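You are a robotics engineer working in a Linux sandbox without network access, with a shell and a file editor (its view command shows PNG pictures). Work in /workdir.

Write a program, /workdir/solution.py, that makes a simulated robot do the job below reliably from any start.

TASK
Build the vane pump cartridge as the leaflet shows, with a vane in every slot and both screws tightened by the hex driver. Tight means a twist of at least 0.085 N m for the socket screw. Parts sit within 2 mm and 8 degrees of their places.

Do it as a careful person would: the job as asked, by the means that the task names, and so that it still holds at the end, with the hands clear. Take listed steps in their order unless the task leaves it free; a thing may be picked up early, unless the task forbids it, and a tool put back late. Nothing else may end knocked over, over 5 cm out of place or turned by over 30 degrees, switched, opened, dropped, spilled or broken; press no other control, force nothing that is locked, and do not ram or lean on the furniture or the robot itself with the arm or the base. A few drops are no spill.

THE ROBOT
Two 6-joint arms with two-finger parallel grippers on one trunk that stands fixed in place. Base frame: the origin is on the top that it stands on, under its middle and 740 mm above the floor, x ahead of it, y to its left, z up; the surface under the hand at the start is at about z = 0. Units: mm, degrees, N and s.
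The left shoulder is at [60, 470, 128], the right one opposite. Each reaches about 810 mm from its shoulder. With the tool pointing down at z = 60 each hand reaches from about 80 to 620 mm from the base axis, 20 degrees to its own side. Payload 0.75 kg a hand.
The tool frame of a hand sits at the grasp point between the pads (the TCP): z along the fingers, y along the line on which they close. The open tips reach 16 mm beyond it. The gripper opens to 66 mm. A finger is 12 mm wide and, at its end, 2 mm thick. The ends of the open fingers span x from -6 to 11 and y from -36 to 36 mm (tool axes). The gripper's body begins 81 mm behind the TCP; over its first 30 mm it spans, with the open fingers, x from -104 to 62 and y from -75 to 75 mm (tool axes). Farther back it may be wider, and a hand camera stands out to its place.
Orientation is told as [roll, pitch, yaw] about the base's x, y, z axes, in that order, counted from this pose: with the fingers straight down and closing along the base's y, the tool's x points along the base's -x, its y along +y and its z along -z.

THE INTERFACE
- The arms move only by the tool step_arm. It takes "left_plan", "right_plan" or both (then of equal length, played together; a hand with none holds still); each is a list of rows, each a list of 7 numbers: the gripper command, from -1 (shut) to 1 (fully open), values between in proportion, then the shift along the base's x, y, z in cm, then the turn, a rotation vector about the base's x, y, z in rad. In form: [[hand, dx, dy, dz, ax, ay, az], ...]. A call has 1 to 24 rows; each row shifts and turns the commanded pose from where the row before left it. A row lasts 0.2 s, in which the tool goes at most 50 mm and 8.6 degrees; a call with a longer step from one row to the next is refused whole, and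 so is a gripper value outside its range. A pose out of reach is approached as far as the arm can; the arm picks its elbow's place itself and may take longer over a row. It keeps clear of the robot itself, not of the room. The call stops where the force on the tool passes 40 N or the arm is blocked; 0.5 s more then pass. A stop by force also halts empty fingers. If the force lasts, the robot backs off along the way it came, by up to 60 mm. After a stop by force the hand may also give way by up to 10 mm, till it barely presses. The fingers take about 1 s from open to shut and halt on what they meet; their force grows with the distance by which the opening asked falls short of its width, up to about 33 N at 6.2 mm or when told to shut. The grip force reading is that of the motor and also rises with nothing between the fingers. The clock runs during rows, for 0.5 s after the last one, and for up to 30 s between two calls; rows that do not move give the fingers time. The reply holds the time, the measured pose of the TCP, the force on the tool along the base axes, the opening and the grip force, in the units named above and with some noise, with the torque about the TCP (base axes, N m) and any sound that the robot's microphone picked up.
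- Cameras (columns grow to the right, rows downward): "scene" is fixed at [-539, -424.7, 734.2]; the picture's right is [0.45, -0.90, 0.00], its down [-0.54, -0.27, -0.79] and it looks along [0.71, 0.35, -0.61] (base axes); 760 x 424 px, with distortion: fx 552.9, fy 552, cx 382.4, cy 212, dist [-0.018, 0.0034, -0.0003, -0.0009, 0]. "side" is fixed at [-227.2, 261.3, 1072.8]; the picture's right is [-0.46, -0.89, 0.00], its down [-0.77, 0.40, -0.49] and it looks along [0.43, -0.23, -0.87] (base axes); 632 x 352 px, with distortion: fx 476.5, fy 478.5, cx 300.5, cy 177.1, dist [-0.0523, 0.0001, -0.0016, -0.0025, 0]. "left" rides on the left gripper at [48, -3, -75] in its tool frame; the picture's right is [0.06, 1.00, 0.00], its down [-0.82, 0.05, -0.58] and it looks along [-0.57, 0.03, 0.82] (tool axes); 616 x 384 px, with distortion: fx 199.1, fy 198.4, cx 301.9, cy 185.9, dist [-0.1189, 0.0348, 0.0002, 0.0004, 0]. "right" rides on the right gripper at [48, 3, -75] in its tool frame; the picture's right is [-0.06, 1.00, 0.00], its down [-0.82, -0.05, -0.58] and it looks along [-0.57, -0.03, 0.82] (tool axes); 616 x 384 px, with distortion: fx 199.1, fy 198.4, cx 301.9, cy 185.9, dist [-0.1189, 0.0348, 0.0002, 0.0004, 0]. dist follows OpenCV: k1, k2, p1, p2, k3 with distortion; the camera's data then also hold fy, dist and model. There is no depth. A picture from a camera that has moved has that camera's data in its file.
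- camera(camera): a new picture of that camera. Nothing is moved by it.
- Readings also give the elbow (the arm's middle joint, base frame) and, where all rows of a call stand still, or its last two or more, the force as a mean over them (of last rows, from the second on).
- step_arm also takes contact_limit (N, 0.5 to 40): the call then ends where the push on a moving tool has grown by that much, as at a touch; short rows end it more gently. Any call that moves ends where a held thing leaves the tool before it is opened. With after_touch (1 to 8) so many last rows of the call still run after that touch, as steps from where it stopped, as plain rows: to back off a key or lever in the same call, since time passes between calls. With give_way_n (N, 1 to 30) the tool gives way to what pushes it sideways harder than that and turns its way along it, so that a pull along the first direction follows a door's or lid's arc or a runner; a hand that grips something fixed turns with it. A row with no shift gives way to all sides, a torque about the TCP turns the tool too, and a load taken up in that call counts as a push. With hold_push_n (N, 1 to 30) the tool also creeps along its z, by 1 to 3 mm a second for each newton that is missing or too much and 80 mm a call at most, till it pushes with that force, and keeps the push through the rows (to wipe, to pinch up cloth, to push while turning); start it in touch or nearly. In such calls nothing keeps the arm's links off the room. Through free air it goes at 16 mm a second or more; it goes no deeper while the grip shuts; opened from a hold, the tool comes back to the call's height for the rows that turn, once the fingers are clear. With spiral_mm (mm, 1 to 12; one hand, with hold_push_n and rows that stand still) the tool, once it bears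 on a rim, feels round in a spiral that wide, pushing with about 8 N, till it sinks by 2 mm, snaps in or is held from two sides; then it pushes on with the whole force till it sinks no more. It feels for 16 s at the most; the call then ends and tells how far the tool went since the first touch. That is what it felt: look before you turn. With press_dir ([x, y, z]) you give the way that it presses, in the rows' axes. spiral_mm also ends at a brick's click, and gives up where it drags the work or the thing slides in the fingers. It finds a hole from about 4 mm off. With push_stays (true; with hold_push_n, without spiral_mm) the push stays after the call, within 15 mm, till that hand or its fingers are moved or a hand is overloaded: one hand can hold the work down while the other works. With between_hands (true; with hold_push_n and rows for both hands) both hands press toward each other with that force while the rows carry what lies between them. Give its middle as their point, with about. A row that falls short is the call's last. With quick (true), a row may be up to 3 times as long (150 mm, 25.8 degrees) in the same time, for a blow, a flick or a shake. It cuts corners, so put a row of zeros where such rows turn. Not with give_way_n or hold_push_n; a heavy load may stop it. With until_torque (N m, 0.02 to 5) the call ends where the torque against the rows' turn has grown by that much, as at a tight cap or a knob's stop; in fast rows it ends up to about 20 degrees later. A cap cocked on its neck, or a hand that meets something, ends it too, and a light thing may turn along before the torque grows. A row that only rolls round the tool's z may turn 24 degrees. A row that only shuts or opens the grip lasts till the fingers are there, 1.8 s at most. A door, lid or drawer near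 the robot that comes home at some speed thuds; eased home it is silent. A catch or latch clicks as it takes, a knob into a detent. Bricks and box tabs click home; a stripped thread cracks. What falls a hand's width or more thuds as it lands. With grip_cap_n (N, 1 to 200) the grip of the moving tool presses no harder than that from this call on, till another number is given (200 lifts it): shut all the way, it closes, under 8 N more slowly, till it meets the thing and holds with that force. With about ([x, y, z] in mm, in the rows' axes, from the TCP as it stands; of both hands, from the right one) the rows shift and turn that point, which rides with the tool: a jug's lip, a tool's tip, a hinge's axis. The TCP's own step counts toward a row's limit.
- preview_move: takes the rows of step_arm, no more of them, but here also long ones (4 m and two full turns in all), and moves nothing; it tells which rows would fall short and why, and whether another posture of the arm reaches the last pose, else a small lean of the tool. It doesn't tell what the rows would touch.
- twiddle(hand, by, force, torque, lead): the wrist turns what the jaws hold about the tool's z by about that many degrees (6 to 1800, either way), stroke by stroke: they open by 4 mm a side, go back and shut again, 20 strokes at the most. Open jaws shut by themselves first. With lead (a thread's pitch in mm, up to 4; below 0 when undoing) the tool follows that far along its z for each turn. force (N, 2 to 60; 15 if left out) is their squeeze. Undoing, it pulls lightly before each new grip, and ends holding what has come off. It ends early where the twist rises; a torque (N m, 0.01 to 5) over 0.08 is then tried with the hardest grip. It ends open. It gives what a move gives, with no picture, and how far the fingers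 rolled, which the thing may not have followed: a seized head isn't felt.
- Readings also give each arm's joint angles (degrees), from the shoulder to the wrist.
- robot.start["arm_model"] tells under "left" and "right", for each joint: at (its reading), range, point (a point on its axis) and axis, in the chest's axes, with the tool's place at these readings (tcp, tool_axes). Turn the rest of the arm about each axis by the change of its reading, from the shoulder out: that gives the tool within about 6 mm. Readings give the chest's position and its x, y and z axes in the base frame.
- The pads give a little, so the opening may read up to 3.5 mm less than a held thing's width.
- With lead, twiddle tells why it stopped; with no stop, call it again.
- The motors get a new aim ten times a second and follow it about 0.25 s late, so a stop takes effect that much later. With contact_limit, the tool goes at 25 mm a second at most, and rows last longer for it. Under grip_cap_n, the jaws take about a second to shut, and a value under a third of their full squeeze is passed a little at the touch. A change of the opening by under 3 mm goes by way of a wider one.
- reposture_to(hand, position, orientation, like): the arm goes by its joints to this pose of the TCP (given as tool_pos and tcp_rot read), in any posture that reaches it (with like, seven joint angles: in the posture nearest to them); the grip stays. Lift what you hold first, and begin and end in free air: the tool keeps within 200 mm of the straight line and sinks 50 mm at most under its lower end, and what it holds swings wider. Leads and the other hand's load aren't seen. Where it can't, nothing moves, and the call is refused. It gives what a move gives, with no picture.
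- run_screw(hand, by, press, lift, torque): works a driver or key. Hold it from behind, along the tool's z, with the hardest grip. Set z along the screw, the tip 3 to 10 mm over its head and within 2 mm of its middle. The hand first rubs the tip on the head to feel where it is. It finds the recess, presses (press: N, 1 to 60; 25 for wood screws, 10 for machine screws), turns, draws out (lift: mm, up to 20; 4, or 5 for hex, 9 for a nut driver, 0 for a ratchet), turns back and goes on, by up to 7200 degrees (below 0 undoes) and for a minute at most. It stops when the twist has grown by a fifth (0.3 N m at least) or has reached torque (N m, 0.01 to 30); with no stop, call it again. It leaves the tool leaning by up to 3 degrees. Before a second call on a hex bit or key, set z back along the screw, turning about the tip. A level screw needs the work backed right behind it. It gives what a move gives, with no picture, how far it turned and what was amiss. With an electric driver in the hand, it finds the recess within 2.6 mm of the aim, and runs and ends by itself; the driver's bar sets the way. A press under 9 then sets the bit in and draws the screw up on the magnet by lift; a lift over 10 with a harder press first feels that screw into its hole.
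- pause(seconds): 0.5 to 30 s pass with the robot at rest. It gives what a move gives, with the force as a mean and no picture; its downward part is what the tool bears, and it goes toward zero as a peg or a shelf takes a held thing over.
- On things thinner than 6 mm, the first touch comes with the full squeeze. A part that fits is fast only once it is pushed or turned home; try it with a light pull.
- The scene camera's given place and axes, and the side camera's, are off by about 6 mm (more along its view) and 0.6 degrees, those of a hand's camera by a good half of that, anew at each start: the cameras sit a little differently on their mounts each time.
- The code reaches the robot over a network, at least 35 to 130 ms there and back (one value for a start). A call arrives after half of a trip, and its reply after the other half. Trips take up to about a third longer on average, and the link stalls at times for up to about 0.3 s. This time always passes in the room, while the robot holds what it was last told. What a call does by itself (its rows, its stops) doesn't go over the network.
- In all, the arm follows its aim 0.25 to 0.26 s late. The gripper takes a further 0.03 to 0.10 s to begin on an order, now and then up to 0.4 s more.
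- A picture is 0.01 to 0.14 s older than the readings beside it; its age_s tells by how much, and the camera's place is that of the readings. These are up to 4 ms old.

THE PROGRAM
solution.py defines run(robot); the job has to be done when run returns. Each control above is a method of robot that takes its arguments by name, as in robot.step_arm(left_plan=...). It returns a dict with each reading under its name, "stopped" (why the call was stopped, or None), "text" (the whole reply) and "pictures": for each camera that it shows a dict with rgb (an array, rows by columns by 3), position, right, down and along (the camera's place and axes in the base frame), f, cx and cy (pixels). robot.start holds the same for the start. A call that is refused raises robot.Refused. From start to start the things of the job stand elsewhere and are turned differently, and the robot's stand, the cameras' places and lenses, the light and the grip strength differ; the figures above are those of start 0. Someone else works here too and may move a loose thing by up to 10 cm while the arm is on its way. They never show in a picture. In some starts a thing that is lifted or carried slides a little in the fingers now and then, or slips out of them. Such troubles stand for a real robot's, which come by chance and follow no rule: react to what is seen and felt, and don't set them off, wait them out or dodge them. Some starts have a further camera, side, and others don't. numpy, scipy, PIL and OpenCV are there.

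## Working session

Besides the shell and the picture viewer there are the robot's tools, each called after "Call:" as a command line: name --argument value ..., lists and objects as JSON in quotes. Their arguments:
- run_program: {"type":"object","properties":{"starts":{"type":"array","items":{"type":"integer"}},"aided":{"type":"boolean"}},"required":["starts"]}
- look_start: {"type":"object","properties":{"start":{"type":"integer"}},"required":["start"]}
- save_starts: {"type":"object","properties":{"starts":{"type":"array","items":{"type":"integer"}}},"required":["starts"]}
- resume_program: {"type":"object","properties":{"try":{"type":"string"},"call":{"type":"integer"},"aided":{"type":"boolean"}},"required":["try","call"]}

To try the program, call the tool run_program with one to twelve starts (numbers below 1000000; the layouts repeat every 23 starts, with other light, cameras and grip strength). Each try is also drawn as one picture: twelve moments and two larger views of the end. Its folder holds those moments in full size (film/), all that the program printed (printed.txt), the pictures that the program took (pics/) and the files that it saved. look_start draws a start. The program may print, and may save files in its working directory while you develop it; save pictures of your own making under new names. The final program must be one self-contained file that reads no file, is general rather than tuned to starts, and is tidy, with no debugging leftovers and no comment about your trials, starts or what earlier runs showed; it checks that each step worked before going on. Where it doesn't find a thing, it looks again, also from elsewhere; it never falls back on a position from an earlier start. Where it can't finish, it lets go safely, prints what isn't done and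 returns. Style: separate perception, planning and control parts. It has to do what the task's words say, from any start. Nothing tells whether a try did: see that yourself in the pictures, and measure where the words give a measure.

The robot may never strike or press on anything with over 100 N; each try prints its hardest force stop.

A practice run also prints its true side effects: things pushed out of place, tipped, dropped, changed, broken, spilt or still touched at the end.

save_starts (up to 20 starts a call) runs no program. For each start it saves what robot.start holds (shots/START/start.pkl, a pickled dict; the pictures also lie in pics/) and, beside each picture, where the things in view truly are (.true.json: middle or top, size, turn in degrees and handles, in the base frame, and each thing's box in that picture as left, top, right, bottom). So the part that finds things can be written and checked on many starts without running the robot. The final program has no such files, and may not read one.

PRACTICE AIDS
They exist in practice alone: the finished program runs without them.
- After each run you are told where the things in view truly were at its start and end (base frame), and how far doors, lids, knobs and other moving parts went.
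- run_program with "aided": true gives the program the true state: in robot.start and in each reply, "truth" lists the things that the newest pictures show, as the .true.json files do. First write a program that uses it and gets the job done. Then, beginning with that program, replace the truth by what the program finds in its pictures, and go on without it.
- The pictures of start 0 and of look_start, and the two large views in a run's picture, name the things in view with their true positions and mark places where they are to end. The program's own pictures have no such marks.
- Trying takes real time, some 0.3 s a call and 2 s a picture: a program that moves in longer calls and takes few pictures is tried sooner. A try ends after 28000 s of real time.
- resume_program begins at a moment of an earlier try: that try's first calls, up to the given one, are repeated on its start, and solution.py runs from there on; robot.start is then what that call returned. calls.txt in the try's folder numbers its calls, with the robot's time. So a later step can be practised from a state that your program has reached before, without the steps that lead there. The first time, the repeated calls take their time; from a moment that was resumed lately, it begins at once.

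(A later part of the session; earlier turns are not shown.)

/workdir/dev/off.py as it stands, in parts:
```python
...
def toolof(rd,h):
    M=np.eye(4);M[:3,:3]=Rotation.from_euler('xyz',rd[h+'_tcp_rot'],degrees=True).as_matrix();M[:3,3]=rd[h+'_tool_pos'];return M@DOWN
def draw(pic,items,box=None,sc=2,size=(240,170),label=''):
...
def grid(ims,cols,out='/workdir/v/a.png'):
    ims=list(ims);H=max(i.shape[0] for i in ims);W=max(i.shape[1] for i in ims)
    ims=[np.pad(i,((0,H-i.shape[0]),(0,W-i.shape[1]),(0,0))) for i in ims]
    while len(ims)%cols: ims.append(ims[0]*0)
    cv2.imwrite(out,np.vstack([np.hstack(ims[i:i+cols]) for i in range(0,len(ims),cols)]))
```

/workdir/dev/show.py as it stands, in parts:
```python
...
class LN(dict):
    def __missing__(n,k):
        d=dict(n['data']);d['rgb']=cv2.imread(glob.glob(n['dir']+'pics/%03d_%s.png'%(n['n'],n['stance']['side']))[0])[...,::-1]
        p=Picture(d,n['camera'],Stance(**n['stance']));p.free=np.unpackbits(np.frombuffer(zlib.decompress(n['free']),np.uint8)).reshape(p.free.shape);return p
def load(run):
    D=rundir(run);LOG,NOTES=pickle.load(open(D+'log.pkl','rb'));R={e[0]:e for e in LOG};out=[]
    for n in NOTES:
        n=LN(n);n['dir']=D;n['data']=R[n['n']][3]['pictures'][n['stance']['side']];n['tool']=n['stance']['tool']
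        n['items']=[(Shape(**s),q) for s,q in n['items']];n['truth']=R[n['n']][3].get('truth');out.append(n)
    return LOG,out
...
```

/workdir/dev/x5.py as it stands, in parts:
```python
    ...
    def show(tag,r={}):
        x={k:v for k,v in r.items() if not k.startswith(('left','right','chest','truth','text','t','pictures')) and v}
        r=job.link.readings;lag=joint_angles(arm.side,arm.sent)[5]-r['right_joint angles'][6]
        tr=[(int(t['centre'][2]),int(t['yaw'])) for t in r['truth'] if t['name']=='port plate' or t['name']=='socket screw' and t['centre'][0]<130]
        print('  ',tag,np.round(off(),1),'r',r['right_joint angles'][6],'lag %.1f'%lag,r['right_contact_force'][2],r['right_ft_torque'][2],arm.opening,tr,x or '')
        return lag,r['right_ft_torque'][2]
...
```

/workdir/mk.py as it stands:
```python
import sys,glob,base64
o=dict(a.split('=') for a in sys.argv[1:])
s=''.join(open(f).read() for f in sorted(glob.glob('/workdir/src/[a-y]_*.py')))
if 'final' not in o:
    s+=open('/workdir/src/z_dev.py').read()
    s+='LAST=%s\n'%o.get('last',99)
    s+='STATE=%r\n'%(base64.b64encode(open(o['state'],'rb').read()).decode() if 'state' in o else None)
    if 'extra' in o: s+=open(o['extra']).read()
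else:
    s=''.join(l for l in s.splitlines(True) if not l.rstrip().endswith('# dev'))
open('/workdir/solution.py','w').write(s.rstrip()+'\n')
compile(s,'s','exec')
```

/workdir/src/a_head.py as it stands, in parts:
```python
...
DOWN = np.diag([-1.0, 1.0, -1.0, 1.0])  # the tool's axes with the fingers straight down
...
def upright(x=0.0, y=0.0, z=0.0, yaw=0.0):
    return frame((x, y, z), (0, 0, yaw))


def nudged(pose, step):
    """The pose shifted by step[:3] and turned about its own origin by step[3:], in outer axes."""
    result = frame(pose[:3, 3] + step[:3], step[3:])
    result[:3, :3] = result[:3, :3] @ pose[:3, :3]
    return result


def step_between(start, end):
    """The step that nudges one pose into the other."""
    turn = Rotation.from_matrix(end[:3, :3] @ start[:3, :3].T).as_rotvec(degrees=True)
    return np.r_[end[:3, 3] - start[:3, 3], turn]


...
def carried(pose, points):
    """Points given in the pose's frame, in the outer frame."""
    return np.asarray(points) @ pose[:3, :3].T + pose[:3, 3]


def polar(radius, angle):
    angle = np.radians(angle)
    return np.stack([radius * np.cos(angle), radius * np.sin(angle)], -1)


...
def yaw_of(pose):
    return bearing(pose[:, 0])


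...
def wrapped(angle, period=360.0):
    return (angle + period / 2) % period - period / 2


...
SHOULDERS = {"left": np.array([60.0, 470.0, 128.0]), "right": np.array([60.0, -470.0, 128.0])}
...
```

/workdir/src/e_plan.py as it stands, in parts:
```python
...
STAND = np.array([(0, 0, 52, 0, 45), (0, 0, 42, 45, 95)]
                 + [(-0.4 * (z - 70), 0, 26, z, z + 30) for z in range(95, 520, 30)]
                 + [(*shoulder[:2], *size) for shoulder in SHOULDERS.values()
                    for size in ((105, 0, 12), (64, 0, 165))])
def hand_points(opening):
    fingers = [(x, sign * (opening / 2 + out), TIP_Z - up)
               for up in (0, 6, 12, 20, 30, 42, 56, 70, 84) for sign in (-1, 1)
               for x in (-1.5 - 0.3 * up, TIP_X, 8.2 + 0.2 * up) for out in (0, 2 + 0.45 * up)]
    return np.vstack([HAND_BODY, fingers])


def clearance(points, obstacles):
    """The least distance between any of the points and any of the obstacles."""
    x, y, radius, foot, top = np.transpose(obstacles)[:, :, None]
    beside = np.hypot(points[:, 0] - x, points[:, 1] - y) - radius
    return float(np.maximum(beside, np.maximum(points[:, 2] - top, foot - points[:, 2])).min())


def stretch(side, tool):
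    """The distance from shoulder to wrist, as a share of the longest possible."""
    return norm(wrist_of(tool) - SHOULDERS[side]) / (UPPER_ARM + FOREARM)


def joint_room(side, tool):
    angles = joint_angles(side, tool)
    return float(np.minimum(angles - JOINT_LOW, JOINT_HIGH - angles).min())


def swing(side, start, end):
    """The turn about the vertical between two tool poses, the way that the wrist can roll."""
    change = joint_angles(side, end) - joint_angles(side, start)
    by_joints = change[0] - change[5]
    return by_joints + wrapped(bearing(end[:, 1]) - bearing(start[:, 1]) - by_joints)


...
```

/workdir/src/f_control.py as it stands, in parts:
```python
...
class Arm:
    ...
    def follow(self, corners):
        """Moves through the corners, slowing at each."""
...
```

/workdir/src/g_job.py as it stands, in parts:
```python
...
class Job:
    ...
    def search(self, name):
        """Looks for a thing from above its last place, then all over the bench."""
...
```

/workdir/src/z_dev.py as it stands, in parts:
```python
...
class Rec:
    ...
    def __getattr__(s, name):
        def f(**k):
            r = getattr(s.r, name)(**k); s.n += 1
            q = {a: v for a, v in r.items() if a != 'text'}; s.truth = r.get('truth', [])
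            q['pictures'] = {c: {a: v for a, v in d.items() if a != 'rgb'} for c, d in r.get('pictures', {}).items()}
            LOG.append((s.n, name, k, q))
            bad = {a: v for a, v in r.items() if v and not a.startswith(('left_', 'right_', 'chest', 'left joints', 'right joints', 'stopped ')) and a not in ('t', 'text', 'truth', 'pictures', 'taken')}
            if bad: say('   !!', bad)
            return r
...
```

```bash
cd /workdir && sed -i "s/'stopped ')/'stopped ', 'stops so')/" src/z_dev.py && cat > dev/ev.sh <<'E'
for d in $(ls -d runs/$1_start* | sort -V); do echo -n "## ${d##*start}: "; grep -E "== step|!!|SETBACK|LOST|DROPPED|MISSED|Error" $d/said.txt | grep -v "!! {'stops so" | awk '/== step/{s=$0;next}{if(s)print s;s="";print}' | sed -E -e "s/\{'stopped': 'stopped in//; s/; the commanded.*//; s/ +/ /g; s/[0-9]+ == step ([0-9]+) (fit )?([a-z ]*).*/[\1 \3]/; s/\{'(left|right) hand out of reach.*/OOR/; s/row [0-9]+ \((l|r).*passed its limit at ([0-9]+).*/F\1\2/; s/row.*held thing left.*/left/; s/, array.*//; s/!! //" | grep -v "was stopped" | cut -c1-${2:-60} | tr -d '\n' ; echo; done
E
bash dev/ev.sh 023 | grep -E "## (3|6|8):"; grep -h "!! {'[rl]" runs/023_start2/said.txt | head -1 | cut -c1-420; grep -h "!!" runs/023_start6/said.txt | head -1 | cut -c1-400;  awk '$1>=396 && $1<=403' runs/023_start0/said.txt | cut -c1-150; awk '$1>=126 && $1<=136' runs/023_start6/said.txt | cut -c1-130;  awk '$1>=318 && $1<=324' runs/023_start1/said.txt | cut -c1-150; awk '$1>=331 && $1<=341' runs/023_start5/said.txt | cut -c1-150
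```

```text
## 3:  [6 cam ring ] 107 left 107 DROPPED ('cam ring' 129 Fr40 138 MISSED cam ring 143 Fr40 158 MISSED cam ring 163 Fr40 173 MISSED cam ring 178 Fr40 [16 vane ] 406 OOR 407 OOR 408 OOR 409 OOR 410 OOR 411 OOR
## 6:  [5 rotor ] 94 LOST rotor [6 cam ring ] 133 Fl40 134 Fl40 [17 top plate ] 366 OOR 368 SETBACK the fingers missed the top plate 373 OOR 375 SETBACK the fingers missed the top plate 380 OOR 382 SETBACK the fingers missed the top plate 387 OOR 389 SETBACK the fingers missed the top plate 394 OOR 396 SETBACK the fingers missed the top plate 401 OOR 403 SETBACK the fingers missed the top plate
## 8:  [6 cam ring ] 114 Fl40 116 Fl40 126 MISSED cam ring 131 Fl40 [17 top plate ] 376 LOST port plate 398 Fr40 399 OOR 400 OOR 401 OOR 402 OOR
 312    !! {'right hand out of reach, approached as far as the arm can': "row 18 (row 18: the arm would meet the robot's body; short by 10.0 mm and 0.0 degrees)"}
 133    !! {'stopped': 'stopped in row 3 (left hand): the force on the tool passed its limit at 40 N (the readings are from after the stop); the commanded pose is now the measured one', 'stops so far': '1, the hardest at 40 N'}
 396  INSERT top plate 2
 398    settled 1 [ 0.72  0.1  -1.   -0.12 -0.09  0.04]
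 399   held top plate 153 209 [-0.1   0.23 -0.42 -0.43  0.11 -0.46]
 399   look port plate 98 111 [-1.   -0.05  0.53 -0.2   0.17 -0.11] [2.59 3.83 3.1  0.74 0.48 0.85]
 399   spin 1.9 72 93
 400    settled 1 [ 0.41 -1.02  0.03 -0.05  0.31  0.12]
 401    settled 1 [ 0.11  0.68  1.45  0.06 -0.03 -0.16]
 402   held top plate 164 207 [-0.17 -0.06  0.3   0.26 -0.13  0.07]
 402   look port plate 0 0 [-2.54  2.54  0.    0.    0.    0.  ] [0.99 1.12 0.73 0.36 0.32 0.8 ]
 402   find port plate 0.22 (43, 150, array([13.48, -2.68,  1.62]), 116.61530545804355)
 402   LOST port plate
 126    settled 1 [-0.65 -0.37 -0.22 -0.13  0.16 -0.08]
 127    settled 1 [ 0.21  0.54 -0.11 -0.13  0.06  0.49]
 128   gripped 15.6 32.7 [-0.76 -0.19 -1.2  -0.01 -0.03 -0.49]
 129  INSERT cam ring 2
 131    settled 1 [-0.66  0.03  2.62 -0.29  0.19  0.16]
 132   held cam ring 128 169 [-0.92  0.39 -0.29 -0.2   0.41 -2.01]
 132   look port plate 53 57 [-0.21  1.74  0.33 -0.21 -0.39  0.27] [2.54 3.24 3.49 0.73 0.54 0.82]
 132   spin -0.1 55 72
 133    !! {'stopped': 'stopped in row 3 (left hand): the force on the tool passed its limit at 40 N (the readings are from after 
 133    UNSETTLED 0 [-41.49  48.51  -0.93  -0.76  -0.06  -1.92]
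 134    !! {'stopped': 'stopped in row 3 (left hand): the force on the tool passed its limit at 40 N (the readings are from after 
 134    UNSETTLED 0 [-25.2   26.5    0.85  -1.81  -0.82  -1.24]
 135   held cam ring 119 170 [ 0.28 -0.13 -2.49  1.    3.44 -1.22]
 135   look port plate 83 99 [ 0.86 -1.7  -0.72 -0.29 -0.06  0.13] [1.04 1.19 0.95 0.36 0.33 0.79]
 135   spin -0.9 37 55
 136    !! {'stops so far': '2, the hardest at 40 N'}
 318  INSERT vane 3
 320    settled 1 [ 0.81 -0.17 -2.55  0.15  0.09  0.22]
 321   look port plate 86 166 [ 1.03 -0.07  0.12 -0.08 -0.13 -0.13] [1.74 1.96 0.95 0.37 0.32 0.83]
 321   find port plate 0.27 (56, 156, array([188.09,  34.64,   0.3 ]), 99.16782100169576)
 321   LOST port plate
 323   find port plate 0.32 (62, 143, array([-95.03,  51.72,   3.96]), 82.77238647360853)
 332    settled 1 [-0.63  0.59  0.08 -0.13 -0.06 -0.07]
 333   look port plate 87 161 [-1.46 -0.    0.45  0.27  0.26 -0.8 ] [1.56 1.81 0.9  0.39 0.34 0.79]
 333   find port plate 0.23 (39, 122, array([13.95, 10.87, -1.53]), 76.8557813035489)
 333   LOST port plate
 335   find port plate 0.28 (113, 355, array([ 409.32, -193.46,    0.94]), -16.42857880232797)
 337   find port plate 0.51 (75, 97, array([145.66, -41.09,  -3.03]), -4.892362253700458)
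 337  INSERT vane 2
 339    settled 1 [-0.1   1.23 -0.36 -0.27  0.08 -0.13]
 340   look port plate 54 166 [-1.85 -4.92 -1.47 -0.55  0.11 -0.13] [2.41 2.61 0.82 0.38 0.35 1.34]
 340   find port plate 0.5 (114, 167, array([139.18, -45.23,   0.82]), 52.14169572155441)
 340   look port plate 115 168 [-0.04  0.03  0.02  0.15  0.14  0.02] [0.23 0.22 0.43 0.31 0.31 0.27]
 340   SETBACK the port plate has been moved
 340  INSERT vane 2
```

```bash
cd /workdir && cat > /tmp/a.py <<'E'
exec(open('/workdir/dev/show.py').read().split("if __name__")[0])
ims=[]
for s,n in ((1,321),(5,333),(1,309),(11,365),(0,399),(3,137)):
    LOG,N=load('023s%d'%s);q=min(N,key=lambda q:abs(q['n']-n));p=q['pic']
    ims.append(draw(p,q['items'],(205,30,405,210),2.5,label='%d/%d'%(s,q['n'])))
grid(ims,3)
for s in range(12):
    LOG,N=load('023s%d'%s);prev=None;o=''
    for n,name,k,r in LOG:
        if name!='step_arm':continue
        side=list(k)[0][:-5];T=toolof(r,side)
        oor=[v for a,v in r.items() if 'out of reach' in a]
        if r['stopped'] and 'force' in r['stopped'] and n<420 and s in(3,6,8,10,7):print(s,n,'F',side,T[:3,3].round(),'str %.2f'%stretch(side,T),r[side+'_contact_force'])
        if oor and 'body' in oor[0] and s in (1,2,3,5,6) and prev!=s:prev=s;print(s,n,side,T[:3,3].round(),r[side+'_tcp_rot'],r[side+'_joint angles'],r[side+'_grip_width'],oor[0][-40:])
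E
python3 /tmp/a.py
```

```text
Traceback (most recent call last):
  File "/tmp/a.py", line 4, in <module>
    LOG,N=load('023s%d'%s);q=min(N,key=lambda q:abs(q['n']-n));p=q['pic']
                                                                 ~^^^^^^^
  File "<string>", line 10, in __missing__
IndexError: list index out of range
```

View /workdir/v/a.png

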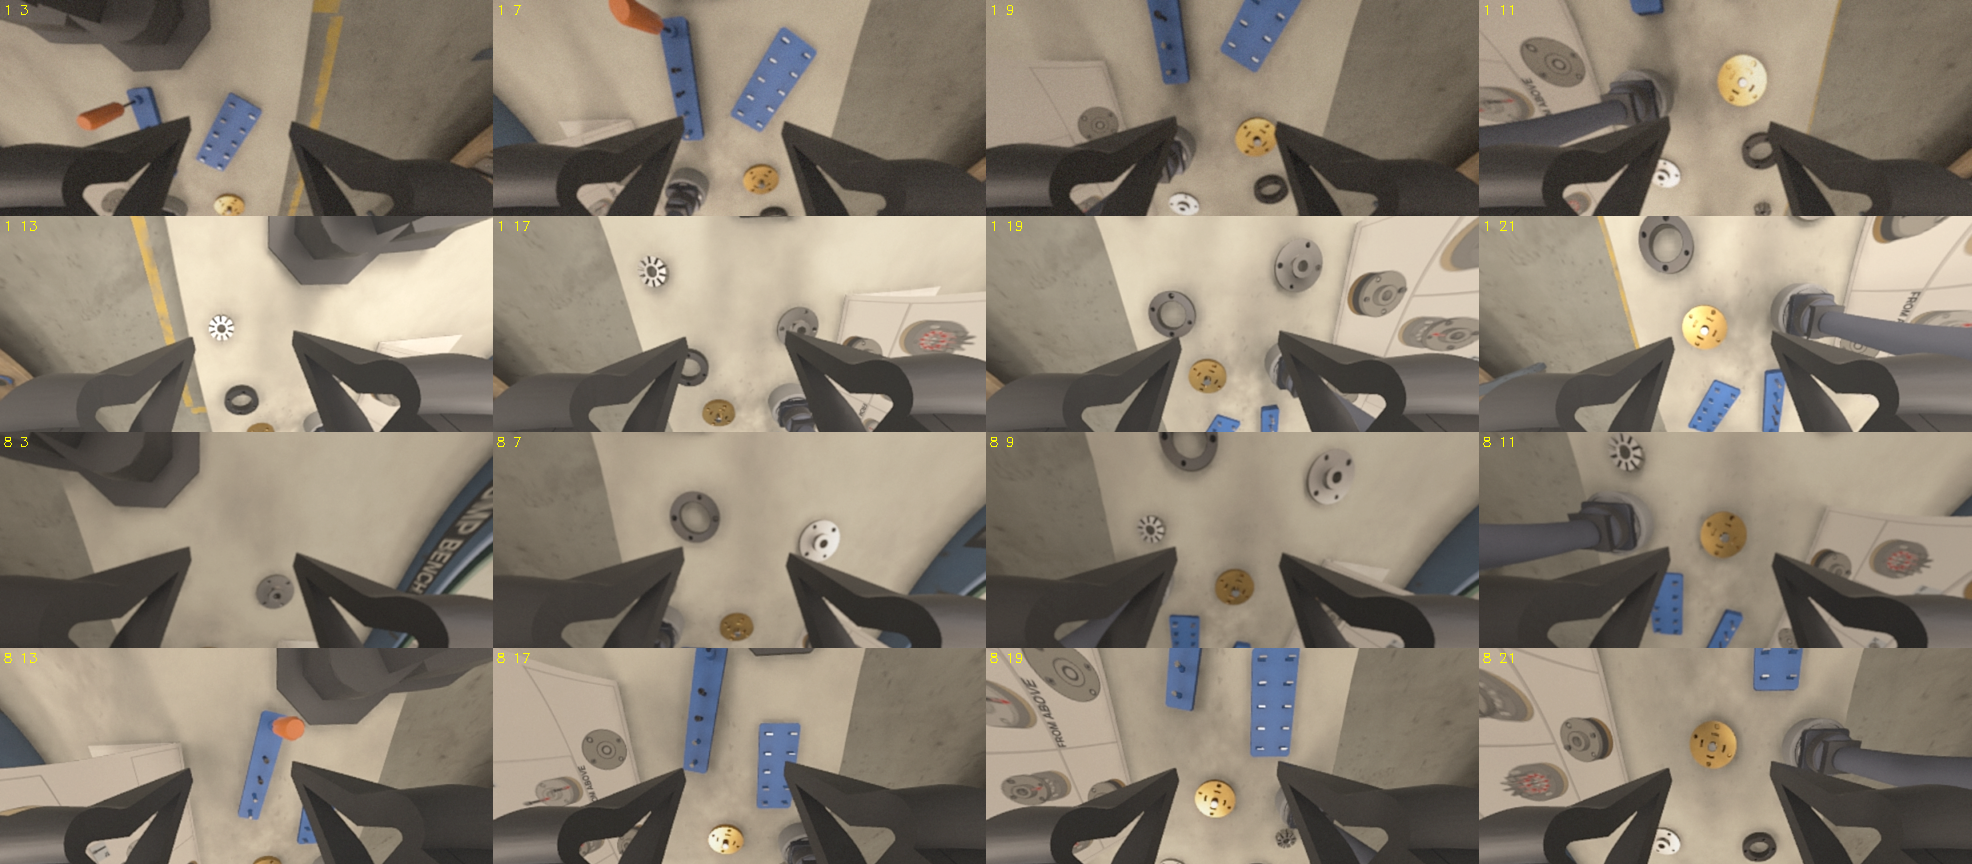

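```bash
cd /workdir && ls runs/023_start1/pics/*.png | xargs -n1 basename | cut -c1-3 | tr '\n' ' '; echo; grep -c camera runs/023_start1/calls.txt;  du -sh runs/023_start1
```

```text
000 000 000 000 006 008 012 014 016 019 021 023 027 029 032 034 040 049 065 068 080 093 098 110 113 128 131 139 142 149 153 158 167 177 180 189 202 206 214 223 226 236 247 250 259 271 274 283 289 292 301 304 312 323 326 334 349 352 360 363 365 367 369 371 373 376 378 380 383 
65
31M	runs/023_start1
```

```bash
cd /workdir && python3 - <<'E'
p='dev/show.py';s=open(p).read()
s=s.replace("""glob.glob(n['dir']+'pics/%03d_%s.png'%(n['n'],n['stance']['side']))[0]""","n['file']")
s=s.replace("out=[]\n","out=[]\n    F=sorted(glob.glob(D+'pics/*.png'),key=lambda f:int(f.split('/')[-1].split('_')[0]));C=[e[0] for e in LOG if e[1]=='camera'];F=dict(zip(C,F[-len(C):]))\n").replace("n['dir']=D","n['file']=F[n['n']]")
open(p,'w').write(s)
E
python3 /tmp/a.py
```

```text
2 312 right [  75. -326.   99.] [-1.0, 0.3, 6.7] [83.9, -36.9, 0.0, 147.5, 0.1, 70.6, 77.2] 50.0  body; short by 10.0 mm and 0.0 degrees)
3 129 F right [172.  72.  63.] str 0.94 [-5.1, -20.3, -7.6]
3 143 F right [176.  63.  59.] str 0.92 [-4.4, -17.0, -8.2]
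3 163 F right [172.  67.  60.] str 0.93 [-4.2, -16.9, -4.1]
3 178 F right [166.  66.  62.] str 0.91 [-4.0, -20.2, -5.2]
3 406 left [154. 342.  75.] [3.6, -1.5, 6.5] [57.6, -29.5, 0.0, 148.2, -3.3, 63.9, 65.6] 49.9  body; short by 20.0 mm and 0.0 degrees)
6 133 F left [274. -20.  70.] str 0.93 [-8.3, 18.3, -7.2]
6 134 F left [265.  -5.  62.] str 0.91 [-6.9, 15.5, -4.0]
6 366 left [161. 333.  35.] [2.1, 0.2, 0.2] [54.8, -20.9, 0.0, 151.4, -1.3, 51.3, 55.8] 51.5 s body; short by 6.0 mm and 0.0 degrees)
7 404 F left [239. 118. 224.] str 0.83 [5.4, -6.4, 3.1]
7 405 F left [251. 109. 230.] str 0.86 [5.1, -5.0, 2.5]
7 406 F left [264. 100. 239.] str 0.88 [4.9, -6.6, 4.6]
7 407 F left [276.  93. 250.] str 0.91 [3.9, -5.0, 3.3]
8 114 F left [173. -80.  87.] str 0.97 [-5.3, 23.4, -7.6]
8 116 F left [166. -62.  56.] str 0.95 [-5.3, 21.5, -6.9]
8 131 F left [167. -53.  58.] str 0.90 [-3.4, 17.5, -2.6]
8 398 F left [226. 172. 231.] str 0.76 [7.6, -11.9, 0.9]
10 383 F left [226. 190. 239.] str 0.76 [5.5, -6.2, 5.1]
10 384 F left [230. 160. 250.] str 0.81 [5.5, -10.9, 3.9]
10 385 F left [244. 146. 262.] str 0.85 [5.7, -9.4, 6.3]
10 386 F left [255. 138. 271.] str 0.88 [3.9, -6.2, 1.7]
```

View /workdir/v/a.png

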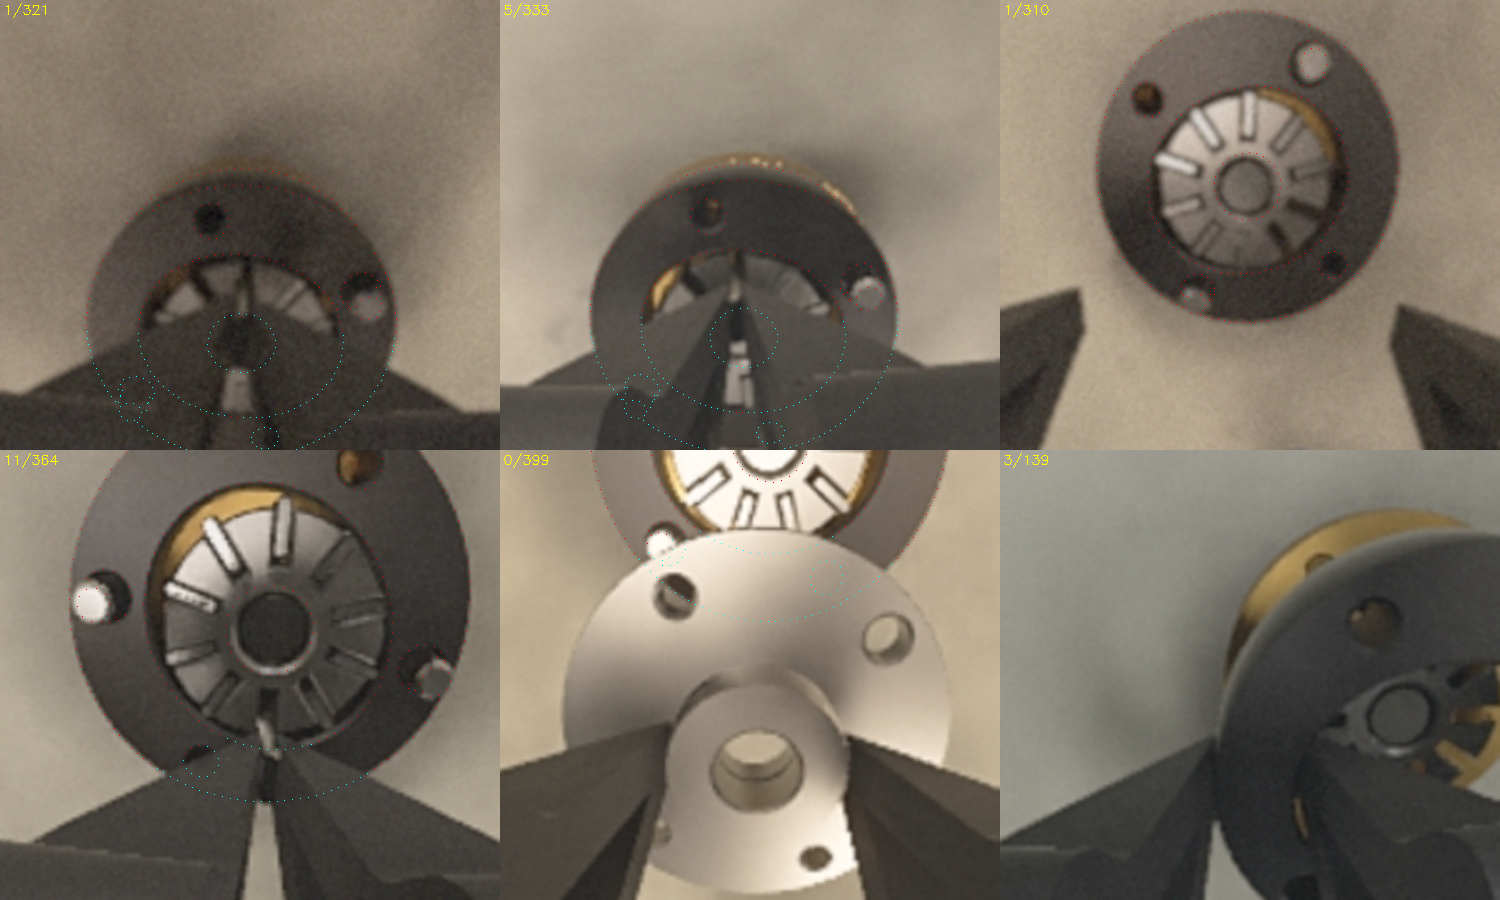

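```bash
cd /workdir && cat > dev/x7.py <<'E'
def EXTRA(job):
    arm=job.arms['right'];out=[]
    arm.follow([upright(250,-300,200)@DOWN])
    def pv(poses,op=30):
        rows=[];cur=arm.sent
        for p in poses:
            s=step_between(cur,p);s[3:]=(0,0,swing('right',cur,p));rows.append(np.r_[2*op/66-1,s[:3]/10,np.radians(s[3:])].tolist());cur=nudged(cur,s)
        r=REC.r.preview_move(right_plan=rows);return {k:v for k,v in r.items() if k not in('truth','pictures')}
    for b in (90,50,130):
      for rel in range(0,360,30):
        for z in (26,70,110) if b==90 else (26,70):
            P=[upright(*(SHOULDERS['right'][:2]+polar(r,b)),z,b+rel)@DOWN for r in (260,90)]
            if joint_room('right',P[0])>3: out.append(('sh',b,rel,z,P,pv(P)))
    for b in (-90,-45,0):
      for rel in range(0,360,30):
        for z in (26,70):
            P=[upright(*polar(r,b),z,b+rel)@DOWN for r in (170,30)]
            if joint_room('right',P[0])>3 and joint_room('right',P[1])>3: out.append(('po',b,rel,z,P,pv(P)))
    print(out[0][-1],out[3][-1]);print(pv([upright(250,-250,100)@DOWN]))
    pickle.dump(out,open('pv.pkl','wb'))
E
python3 mk.py last=0 extra=dev/x7.py
```

```text
(no output)
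```

Call:
run_program --starts '[0]' --aided true

```text
start 0: the program ran to its end; ended at 19 s after 145 calls; force stops 0; side effects: none; picture: runs/024_start0/film.png
truly, at the start (base frame, mm): port plate middle [130.0, 37.0, 16.0], turned -100.0 degrees; cam ring middle [246.0, -66.0, 10.0], turned -98.0 degrees; slotted rotor middle [79.0, 187.0, 10.0], turned -2.0 degrees; top plate middle [181.0, 172.0, 12.0], turned -164.0 degrees; vane middle [86.0, -96.0, 14.0], turned -35.0 degrees; vane middle [67.0, -124.0, 14.0], turned -35.0 degrees; vane middle [47.0, -151.0, 14.0], turned -35.0 degrees; vane middle [27.0, -179.0, 14.0], turned -35.0 degrees; vane middle [8.0, -207.0, 14.0], turned -35.0 degrees; vane middle [120.0, -120.0, 14.0], turned -35.0 degrees; vane middle [101.0, -148.0, 14.0], turned -35.0 degrees; vane middle [81.0, -176.0, 14.0], turned -35.0 degrees; vane middle [62.0, -203.0, 14.0], turned -35.0 degrees; vane middle [42.0, -231.0, 14.0], turned -35.0 degrees; locating pin middle [213.0, -179.0, 24.0], turned -87.0 degrees; locating pin middle [215.0, -217.0, 24.0], turned -87.0 degrees
truly, at the end (base frame, mm): port plate middle [130.0, 37.0, 16.0], turned -100.0 degrees; cam ring middle [246.0, -66.0, 10.0], turned -98.0 degrees; slotted rotor middle [79.0, 187.0, 10.0], turned -2.0 degrees; top plate middle [181.0, 172.0, 12.0], turned -164.0 degrees; vane middle [86.0, -96.0, 14.0], turned -35.0 degrees; vane middle [67.0, -124.0, 14.0], turned -35.0 degrees; vane middle [47.0, -151.0, 14.0], turned -35.0 degrees; vane middle [27.0, -179.0, 14.0], turned -35.0 degrees; vane middle [8.0, -207.0, 14.0], turned -35.0 degrees; vane middle [120.0, -120.0, 14.0], turned -35.0 degrees; vane middle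 [101.0, -148.0, 14.0], turned -35.0 degrees; vane middle [81.0, -176.0, 14.0], turned -35.0 degrees; vane middle [62.0, -203.0, 14.0], turned -35.0 degrees; vane middle [42.0, -231.0, 14.0], turned -35.0 degrees; locating pin middle [213.0, -179.0, 24.0], turned -87.0 degrees; locating pin middle [215.0, -217.0, 24.0], turned -87.0 degrees
done 0 0.0
{'stopped': None, 'text': "right hand would fall short: row 2 (row 2: the arm would meet the robot's body; short by 47.0 mm and 0.0 degrees; no clear posture reaches the last pose from here)", 'right hand would fall short': "row 2 (row 2: the arm would meet the robot's body; short by 47.0 mm and 0.0 degrees; no clear posture reaches the last pose from here)"} {'stopped': None, 'text': "right hand would fall short: row 2 (row 2: the arm would meet the robot's body; short by 75.0 mm and 0.0 degrees; no clear posture reaches the last pose from here)", 'right hand would fall short': "row 2 (row 2: the arm would meet the robot's body; short by 75.0 mm and 0.0 degrees; no clear posture reaches the last pose from here)"}
{'stopped': None, 'text': 'every row is in reach', 'every row is in reach': ''}
real 34 cpu 0
```

```bash
cd /workdir && cat > dev/pv.py <<'E'
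exec(open('/workdir/dev/off.py').read());import re
O=pickle.load(open('/workdir/runs/024_start0/pv.pkl','rb'));D={};LIM=[]
for k,b,rel,z,P,r in O:
    m=re.search(r'short by ([\d.]+)',r['text']);sh=float(m[1]) if m else 0
    r0=(90 if k=='sh' else 30)+sh;T=P[1].copy();T[:2,3]+=polar(sh,b)
    if 'row 1' in r['text']: D.setdefault((k,b,z),{})[rel]='  row1  ';continue
    LIM.append((k,T))
    D.setdefault((k,b,z),{})[rel]='%3d(%3d)'%(r0,clearance(carried(T,hand_points(30)),STAND))
print(' '*16,' '.join('%8d'%r for r in range(0,360,30)))
for k,v in D.items(): print('%-16s'%(k,),' '.join(v.get(r,'   -    ') for r in range(0,360,30)))
E
python3 dev/pv.py
```

```text
                        0       30       60       90      120      150      180      210      240      270      300      330
('sh', 90, 26)   137(  9) 165( 33) 176( 30) 170( 31) 171( 25) 151( -6)    -     161(  1) 177( 31) 173( 34) 174( 28) 152( 24)
('sh', 90, 70)   125( -3) 149( 23) 160( 14) 158( 19) 151(  5) 129(  5)    -     145(  5) 160( 14) 160( 21) 156( 10) 132(  6)
('sh', 90, 110)   90(  5)  90( -5) 102( -8) 101( -5)  94(-15)  90( -4)    -      90( -4) 101( -8) 104( -2) 101( -9)  90( -5)
('sh', 50, 26)   141( 13) 154( 26) 182( 36) 177( 38) 182( 36) 165(  5)    -     152( -5) 179( 33) 177( 38) 180( 34) 166( 34)
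('sh', 50, 70)   127( -1) 136( 10) 159( 13) 163( 23) 162( 16) 144(  5)    -     134(  4) 157( 11) 164( 24) 163( 17) 149( 23)
('sh', 130, 26)  162( 34) 166( 34) 175( 29) 173( 34) 177( 31) 160(  0)    -     164(  4) 174( 28) 173( 33) 178( 32) 165( 33)
('sh', 130, 70)  130(  1) 151( 25) 156( 10) 161( 22) 162( 16) 143(  5)    -     151(  5) 156( 10) 161( 22) 162( 16) 148( 22)
('po', -90, 26)     -      81( -6) 103(  1) 103(  2) 101( -6)  78( -3) 133(  3) 118( -9) 102(  0) 102(  1) 103( -4)  80( -3)
('po', -90, 70)     -      79( -9)  82(  0)  93( -8)  94( -4)  69(-13) 128(  0) 126( -2)  81( -5)  94( -7)  94( -4)  65(-13)
('po', -45, 26)   85( -3)  81( -3) 104(  2) 104(  7) 105(  2)  75(  0) 122(  1)  97( -8) 103(  0) 105(  8)    -      81( -3)
('po', -45, 70)   66( -8)  63(-10)  82(  1)  84( -1)  83( -4)  49( -9) 110(  4) 100( -3)  81(  1)  85(  0)    -      54( -9)
('po', 0, 26)     80( -3)  83( -3) 106(  4) 104(  7) 101( -1)  80(  0) 118(  1)  77( -1) 103(  0)    -     105(  3)  81( -3)
('po', 0, 70)     64( -4)  58( -5)  84(  0)  84(  5)  77( -4)  60( -3) 102(  7)  60( -3)  81( -3)    -      82( -2)  55( -8)
```

```bash
cd /workdir && cat > dev/sl.py <<'E'
exec(open('/workdir/dev/show.py').read().split("if __name__")[0])
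# held thing's true centre in the tool frame, call by call; report jumps
def tracks(run):
    LOG,N=load(run);out=[];cur=None
    for n,name,k,r in LOG:
        if name!='step_arm':continue
        side=list(k)[0][:-5];T=toolof(r,side);g=k[side+'_plan'][0][0]
        if g>-1: cur=None;continue
        c=[(norm(np.array(t['centre'])-carried(T,(3,0,18))),t) for t in r.get('truth',[])]
        if cur is None:
            w=r[side+'_grip_width'];nm='vane' if w<4 else 'locating pin' if w<7.5 else 'socket screw' if w<11 else 'hex driver' if 20<w<26 else 'top plate' if 30<w<40 else 'slotted rotor' if w>40 else None
            nm=nm or min([x for x in c if x[1]['name'] in('port plate','cam ring')],key=lambda x:x[0])[1]['name'];cur=[];out.append((nm,cur))
        c=[x for x in c if x[1]['name']==nm]
        if not c: continue
        d,t=min(c,key=lambda x:x[0]);cur.append((n,carried(inv(T),t['centre']),t['tilt'],r[side+'_grip_width'],T[2,3],wrapped(t['yaw']-yaw_of(T))))
    return out
if __name__=='__main__':
  for s in sys.argv[2:]:
    TR=tracks(sys.argv[1]+'s'+s);print('##',s,len(TR),'picks')
    for i,(nm,c) in enumerate(TR):
        k=0
        for a,b in zip(c,c[1:]):
            if (norm(a[1]-b[1])>6.5 or abs(a[1][2]-b[1][2])>3.5 or abs(a[2]-b[2])>3) and k<2: k+=1;print('  ',i,nm,b[0],'+%d'%(b[0]-c[0][0]),(b[1]-a[1]).round(0),'tilt',a[2],b[2],'w',b[3],'yaw %d'%(b[5]-a[5]))
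E
python3 dev/sl.py 023 0 1 2 3 4 5 6 7 8 9 10 11 | head -70;  awk '$1>=52 && $1<=100' runs/023_start0/said.txt | grep -v settled | cut -c1-100
```

```text
## 0 17 picks
   4 cam ring 143 +12 [ 0.  0. -0.] tilt 4 9 w 18.0 yaw 1
   4 cam ring 153 +22 [-1. -0. -1.] tilt 11 5 w 18.0 yaw 1
   15 top plate 403 +8 [ 3. -2. -2.] tilt 1 10 w 35.4 yaw 0
   15 top plate 415 +20 [-1. -2. -2.] tilt 10 2 w 35.4 yaw 0
## 1 14 picks
   0 locating pin 38 +2 [-16.  -2.   0.] tilt 0 1 w 6.5 yaw -1
   1 locating pin 62 +2 [16. 10.  0.] tilt 0 1 w 6.5 yaw 0
   4 vane 138 +2 [-13.   8.  -0.] tilt 1 1 w 1.9 yaw 0
   5 vane 159 +2 [ -3. -12.  -1.] tilt 0 1 w 1.9 yaw -1
   6 vane 182 +2 [-7.  1. -0.] tilt 0 1 w 1.9 yaw 0
   9 vane 246 +2 [ 3.  6. -1.] tilt 0 1 w 1.9 yaw 0
   10 vane 273 +2 [ 4. 11. -0.] tilt 0 1 w 1.9 yaw 0
   11 vane 294 +2 [ 1. 16. -1.] tilt 0 1 w 1.9 yaw 0
   12 vane 322 +5 [-2. -0.  1.] tilt 0 6 w 1.9 yaw 0
## 2 10 picks
## 3 14 picks
   1 locating pin 61 +2 [-19.  -2.  -0.] tilt 0 1 w 6.4 yaw 0
   3 cam ring 107 +2 [   8. -181.   75.] tilt 0 0 w 0.0 yaw 29
   3 cam ring 108 +3 [ 1. -1. 20.] tilt 0 0 w 0.0 yaw 0
   4 cam ring 124 +2 [ -1. -11.   1.] tilt 1 2 w 15.7 yaw -1
   4 cam ring 129 +7 [ 1. -0. -0.] tilt 0 14 w 15.7 yaw 0
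   7 vane 252 +2 [-2. 10.  0.] tilt 0 1 w 1.7 yaw 0
   8 vane 276 +2 [-9. -2.  0.] tilt 0 1 w 1.7 yaw -1
   11 vane 342 +2 [-15.   2.   1.] tilt 0 1 w 1.7 yaw -1
   12 vane 369 +2 [-14.  -2.   0.] tilt 0 1 w 1.7 yaw -1
   13 vane 391 +2 [-11.  -2.   2.] tilt 0 1 w 1.7 yaw 0
## 4 17 picks
   2 locating pin 85 +2 [-7. -5. -0.] tilt 1 1 w 6.6 yaw 1
   4 cam ring 132 +2 [-6. -4.  3.] tilt 1 3 w 15.4 yaw 4
   5 vane 159 +2 [ 9. -2. -1.] tilt 1 1 w 1.8 yaw 1
   6 vane 185 +2 [ 9. -1. -0.] tilt 1 1 w 1.8 yaw 1
   7 vane 212 +2 [-2.  6. -1.] tilt 0 0 w 1.8 yaw 1
   8 vane 239 +2 [ 9. -3. -2.] tilt 0 3 w 1.8 yaw 0
   15 top plate 406 +8 [-2.  5. -0.] tilt 1 8 w 35.4 yaw 0
   15 top plate 418 +20 [2. 3. 2.] tilt 8 2 w 35.4 yaw 0
## 5 16 picks
   0 port plate 38 +2 [ -4. -10.  -1.] tilt 1 4 w 15.3 yaw 0
   2 locating pin 76 +2 [-19.  -4.   1.] tilt 0 1 w 6.7 yaw 0
   3 slotted rotor 97 +2 [8. 4. 0.] tilt 0 2 w 46.0 yaw 0
   4 cam ring 124 +2 [ -6. -15.  -1.] tilt 1 2 w 18.1 yaw 0
   6 vane 174 +2 [11.  9.  0.] tilt 0 1 w 2.0 yaw 0
   7 vane 199 +2 [12. 16.  1.] tilt 0 1 w 2.0 yaw 0
   8 vane 218 +2 [  5. -23.  -1.] tilt 0 4 w 2.0 yaw 0
   8 vane 219 +3 [-12.  -1.   0.] tilt 4 1 w 2.0 yaw 0
   9 vane 247 +8 [-4. 10. 13.] tilt 0 0 w 2.0 yaw -217
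   10 vane 265 +2 [ 8.  4. -0.] tilt 0 1 w 2.0 yaw 0
   10 vane 277 +14 [-3. 11. 10.] tilt 0 0 w 2.0 yaw -36
   11 vane 290 +2 [12. 12.  1.] tilt 0 1 w 2.0 yaw 1
   12 vane 311 +2 [12. 20.  0.] tilt 0 1 w 2.0 yaw 0
   13 vane 334 +5 [  4. -10.  -0.] tilt 0 10 w 2.0 yaw 1
   13 vane 338 +9 [ 3. -2.  0.] tilt 9 1 w 2.0 yaw -1
   14 vane 371 +11 [ 2. 11. 10.] tilt 1 0 w 2.0 yaw -323
   15 top plate 384 +2 [ 6. -3.  2.] tilt 0 1 w 35.8 yaw 1
   15 top plate 385 +3 [-2.  2. -3.] tilt 1 5 w 36.4 yaw 0
## 6 15 picks
   2 locating pin 78 +2 [ 3.  7. -0.] tilt 0 1 w 6.6 yaw 0
   4 cam ring 133 +5 [-1. -0. -2.] tilt 0 6 w 15.6 yaw 0
   11 vane 281 +2 [-8. -2.  1.] tilt 0 1 w 2.0 yaw -1
## 7 16 picks
   14 top plate 383 +8 [ 4. -3. -0.] tilt 0 9 w 35.5 yaw -1
   14 top plate 387 +12 [-4. -3.  4.] tilt 9 7 w 35.5 yaw 0
## 8 16 picks
   1 locating pin 60 +2 [-0.  9.  1.] tilt 1 1 w 6.7 yaw 0
   3 cam ring 113 +2 [-2. -6. -2.] tilt 1 2 w 15.6 yaw 2
   3 cam ring 116 +5 [ 1. -0. -2.] tilt 1 15 w 15.7 yaw -1
   6 vane 197 +2 [ 8. -1.  0.] tilt 0 1 w 2.0 yaw 0
   10 vane 281 +2 [ 7. -3.  1.] tilt 0 1 w 2.0 yaw 0
   11 vane 300 +2 [10. -1.  0.] tilt 0 1 w 2.0 yaw 0
   14 top plate 377 +8 [ 0.  4. -1.] tilt 1 7 w 35.6 yaw 1
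  54   look screw block 237 255 [-1.29  1.15  1.35 -0.36  0.05  0.1 ] [2.84 3.17 1.65 0.75 0.64 0.87
  57   gripped 6.6 33.6 [-0.15  0.15 -0.2  -0.45  0.11  0.02]
  58  INSERT pin 7
  61   look port plate 227 246 [-2.18  1.59  2.36  0.28  0.1   0.56] [2.54 2.74 2.14 0.55 0.43 0.89]
  65    lowered 14.2 13.9 14.7 [0.8, 1.7, 7.3]
  69   look port plate 271 285 [ 0.56 -0.27 -0.09 -0.02 -0.1  -0.08] [1.59 1.64 0.65 0.31 0.3  2.01]
  69 == step 4 fit pin 2 of 2 t 138.1
  69  TAKE pin right 0
  72   look screw block 127 146 [-0.11  0.41 -0.85  0.23 -0.33  0.23] [2.41 2.53 0.97 0.43 0.4  1.69
  76   gripped 6.6 32.8 [-0.35  0.1  -1.99 -0.01 -0.09  0.09]
  77  INSERT pin 2
  81   look port plate 222 238 [-1.01 -0.16  1.48  0.47 -0.03  0.  ] [2.65 3.25 2.49 0.72 0.61 0.86]
  88    lowered 14.0 14.4 14.3 [0.0, 2.7, 5.4]
  92   look port plate 278 293 [ 0.27  0.02 -0.47  0.27  0.1  -0.13] [1.61 1.7  0.79 0.33 0.32 2.01]
  92 == step 5 fit rotor 1 of 1 t 176.0
  92  TAKE rotor left 5
  96   look rotor 183 200 [-0.04 -3.4  -0.97 -0.03  0.74 -0.34] [1.87 3.03 1.65 0.65 0.45 0.89]
  99   gripped 45.8 33.2 [-0.15 -0.03 -0.64  0.2   0.17 -0.29]
 100  INSERT rotor 5
```

```bash
cd /workdir && awk '$1>=128 && $1<=160' runs/023_start0/said.txt | cut -c1-100; cat > /tmp/a.py <<'E'
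exec(open('/workdir/dev/show.py').read().split("if __name__")[0])
LOG,N=load('023s0');last=None
for n,name,k,r in LOG:
    c=[(t['name'][:3],[int(v) for v in t['centre']],t['tilt'],int(t['yaw'])) for t in r['truth'] if t['name'] in('locating pin','cam ring','port plate')]
    if 139<=n<=160 and name=='step_arm':print(n,c)
ims=[draw(q['pic'],q['items'],(185,10,425,210),2,label='%d'%q['n']) for q in N if 130<q['n']<165]
grid(ims[:6],3)
E
python3 /tmp/a.py
```

```text
 128    settled 3 [ 0.4   0.59 -0.05 -0.01 -0.05  0.04]
 130    settled 2 [ 0.04 -0.43 -0.46  0.18 -0.12 -0.03]
 131   gripped 17.8 33.0 [-0.1   0.38 -0.45 -0.08  0.1  -0.27]
 132  INSERT cam ring 4
 135    settled 1 [ 0.35  0.25 -0.62  0.08  0.05  0.22]
 136   held cam ring 146 190 [-1.14 -0.07 -0.11  0.41  0.24 -1.48]
 136   look port plate 88 114 [-0.84  0.6   0.85 -0.12  0.33 -0.04] [2.7  4.61 4.33 0.87 0.55 0.89]
 136   spin 0.2 72 111
 137    settled 1 [ 1.13 -0.81  0.48  0.23 -0.16 -0.07]
 138    settled 1 [-0.97  0.66  0.72  0.01 -0.1  -0.09]
 139   held cam ring 155 191 [ 0.21  0.19  0.01 -0.17  0.53 -0.06]
 139   look port plate 55 70 [-2.76 -0.82 -3.64 -0.27  0.15 -0.1 ] [1.23 1.66 1.53 0.42 0.35 0.78]
 139   spin -0.1 44 53
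 141    settled 2 [ 0.46 -0.12  0.35 -0.02 -0.1   0.17]
 144    lowered 17.1 5.4 14.9 [2.0, 8.5, 12.1]
 144   MISSED cam ring
 145   held cam ring 94 188 [-1.2   0.33  0.27 -1.39 -3.36  2.52]
 148    settled 2 [-0.18  0.37 -0.53 -0.23  0.03 -0.32]
 149   held cam ring 104 185 [-1.35  0.3   0.18 -1.26 -7.35 -0.42]
 149   look port plate 88 111 [ 0.17 -1.08  0.12 -0.05  0.01  1.33] [1.75 1.76 0.4  0.3  0.29 2.21]
 149   spin 0.0 84 116
 150    settled 1 [ 1.18 -0.43  0.23 -0.01 -0.08  0.34]
 151    settled 1 [ 0.09  0.52  0.5  -0.07 -0.16 -0.09]
 152   held cam ring 123 188 [-1.31  0.34 -0.1  -1.37 -6.93  0.28]
 152   look port plate 57 81 [-0.99 -0.17 -0.03  0.05 -0.13 -0.17] [0.9  0.93 0.48 0.3  0.28 0.78]
 152   spin -0.8 35 55
 156    settled 4 [-0.26  0.06  0.3  -0.16  0.11  0.03]
140 [('por', [130, 26, 16], 0, -128), ('cam', [130, 25, 58], 1, 51), ('loc', [125, 59, 24], 0, -8), ('loc', [134, -8, 24], 0, 132)]
141 [('por', [130, 26, 16], 0, -128), ('cam', [127, 26, 55], 2, 52), ('loc', [125, 59, 24], 0, -8), ('loc', [134, -8, 24], 0, 132)]
142 [('por', [130, 26, 16], 0, -128), ('cam', [128, 28, 52], 4, 52), ('loc', [124, 60, 24], 5, -8), ('loc', [134, -7, 24], 3, 132)]
143 [('por', [130, 26, 16], 0, -128), ('cam', [129, 29, 50], 9, 53), ('loc', [124, 60, 24], 6, -8), ('loc', [134, -7, 24], 5, 133)]
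144 [('por', [130, 26, 16], 0, -128), ('cam', [129, 29, 50], 10, 53), ('loc', [125, 61, 24], 6, -8), ('loc', [135, -7, 24], 6, 133)]
146 [('por', [129, 25, 16], 0, -127), ('cam', [126, 24, 67], 12, 52), ('loc', [121, 55, 34], 2, -14), ('loc', [133, -9, 24], 0, 134)]
147 [('por', [129, 25, 16], 0, -127), ('cam', [92, -18, 78], 10, 53), ('loc', [121, 55, 34], 2, -14), ('loc', [133, -9, 24], 0, 134)]
148 [('por', [129, 25, 16], 0, -127), ('cam', [91, -20, 75], 11, 53), ('loc', [121, 55, 34], 2, -14), ('loc', [133, -9, 24], 0, 134)]
150 [('por', [129, 25, 16], 0, -127), ('cam', [127, 25, 67], 11, 54), ('loc', [121, 56, 34], 2, -14), ('loc', [133, -9, 24], 0, 134)]
151 [('por', [129, 25, 16], 0, -127), ('cam', [128, 24, 60], 11, 54), ('loc', [106, 114, 4], 90, -66), ('loc', [133, -9, 24], 0, 134)]
153 [('por', [129, 25, 16], 0, -127), ('cam', [128, 24, 52], 5, 55), ('loc', [94, 140, 4], 90, -66), ('loc', [133, -9, 24], 0, 134)]
154 [('por', [129, 25, 16], 0, -127), ('cam', [128, 25, 60], 4, 55), ('loc', [94, 140, 4], 90, -66), ('loc', [134, -9, 24], 0, 134)]
155 [('por', [129, 25, 16], 0, -127), ('cam', [128, 26, 59], 4, 54), ('loc', [94, 140, 4], 90, -66), ('loc', [134, -9, 24], 0, 134)]
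156 [('por', [129, 25, 16], 0, -127), ('cam', [128, 25, 57], 4, 54), ('loc', [94, 140, 4], 90, -66), ('loc', [134, -9, 24], 0, 134)]
157 [('por', [129, 25, 16], 0, -127), ('cam', [128, 24, 48], 4, 54), ('loc', [94, 140, 4], 90, -66), ('loc', [133, -9, 24], 2, 134)]
158 [('por', [129, 25, 16], 0, -127), ('cam', [128, 24, 41], 4, 55), ('loc', [94, 140, 4], 90, -66), ('loc', [133, -9, 24], 1, 134)]
159 [('por', [129, 25, 16], 0, -127), ('cam', [128, 25, 41], 4, 55), ('loc', [94, 140, 4], 90, -66), ('loc', [133, -9, 24], 1, 134)]
160 [('por', [129, 25, 16], 0, -127), ('cam', [128, 25, 41], 4, 55), ('loc', [94, 140, 4], 90, -66), ('loc', [133, -9, 24], 0, 134)]
```

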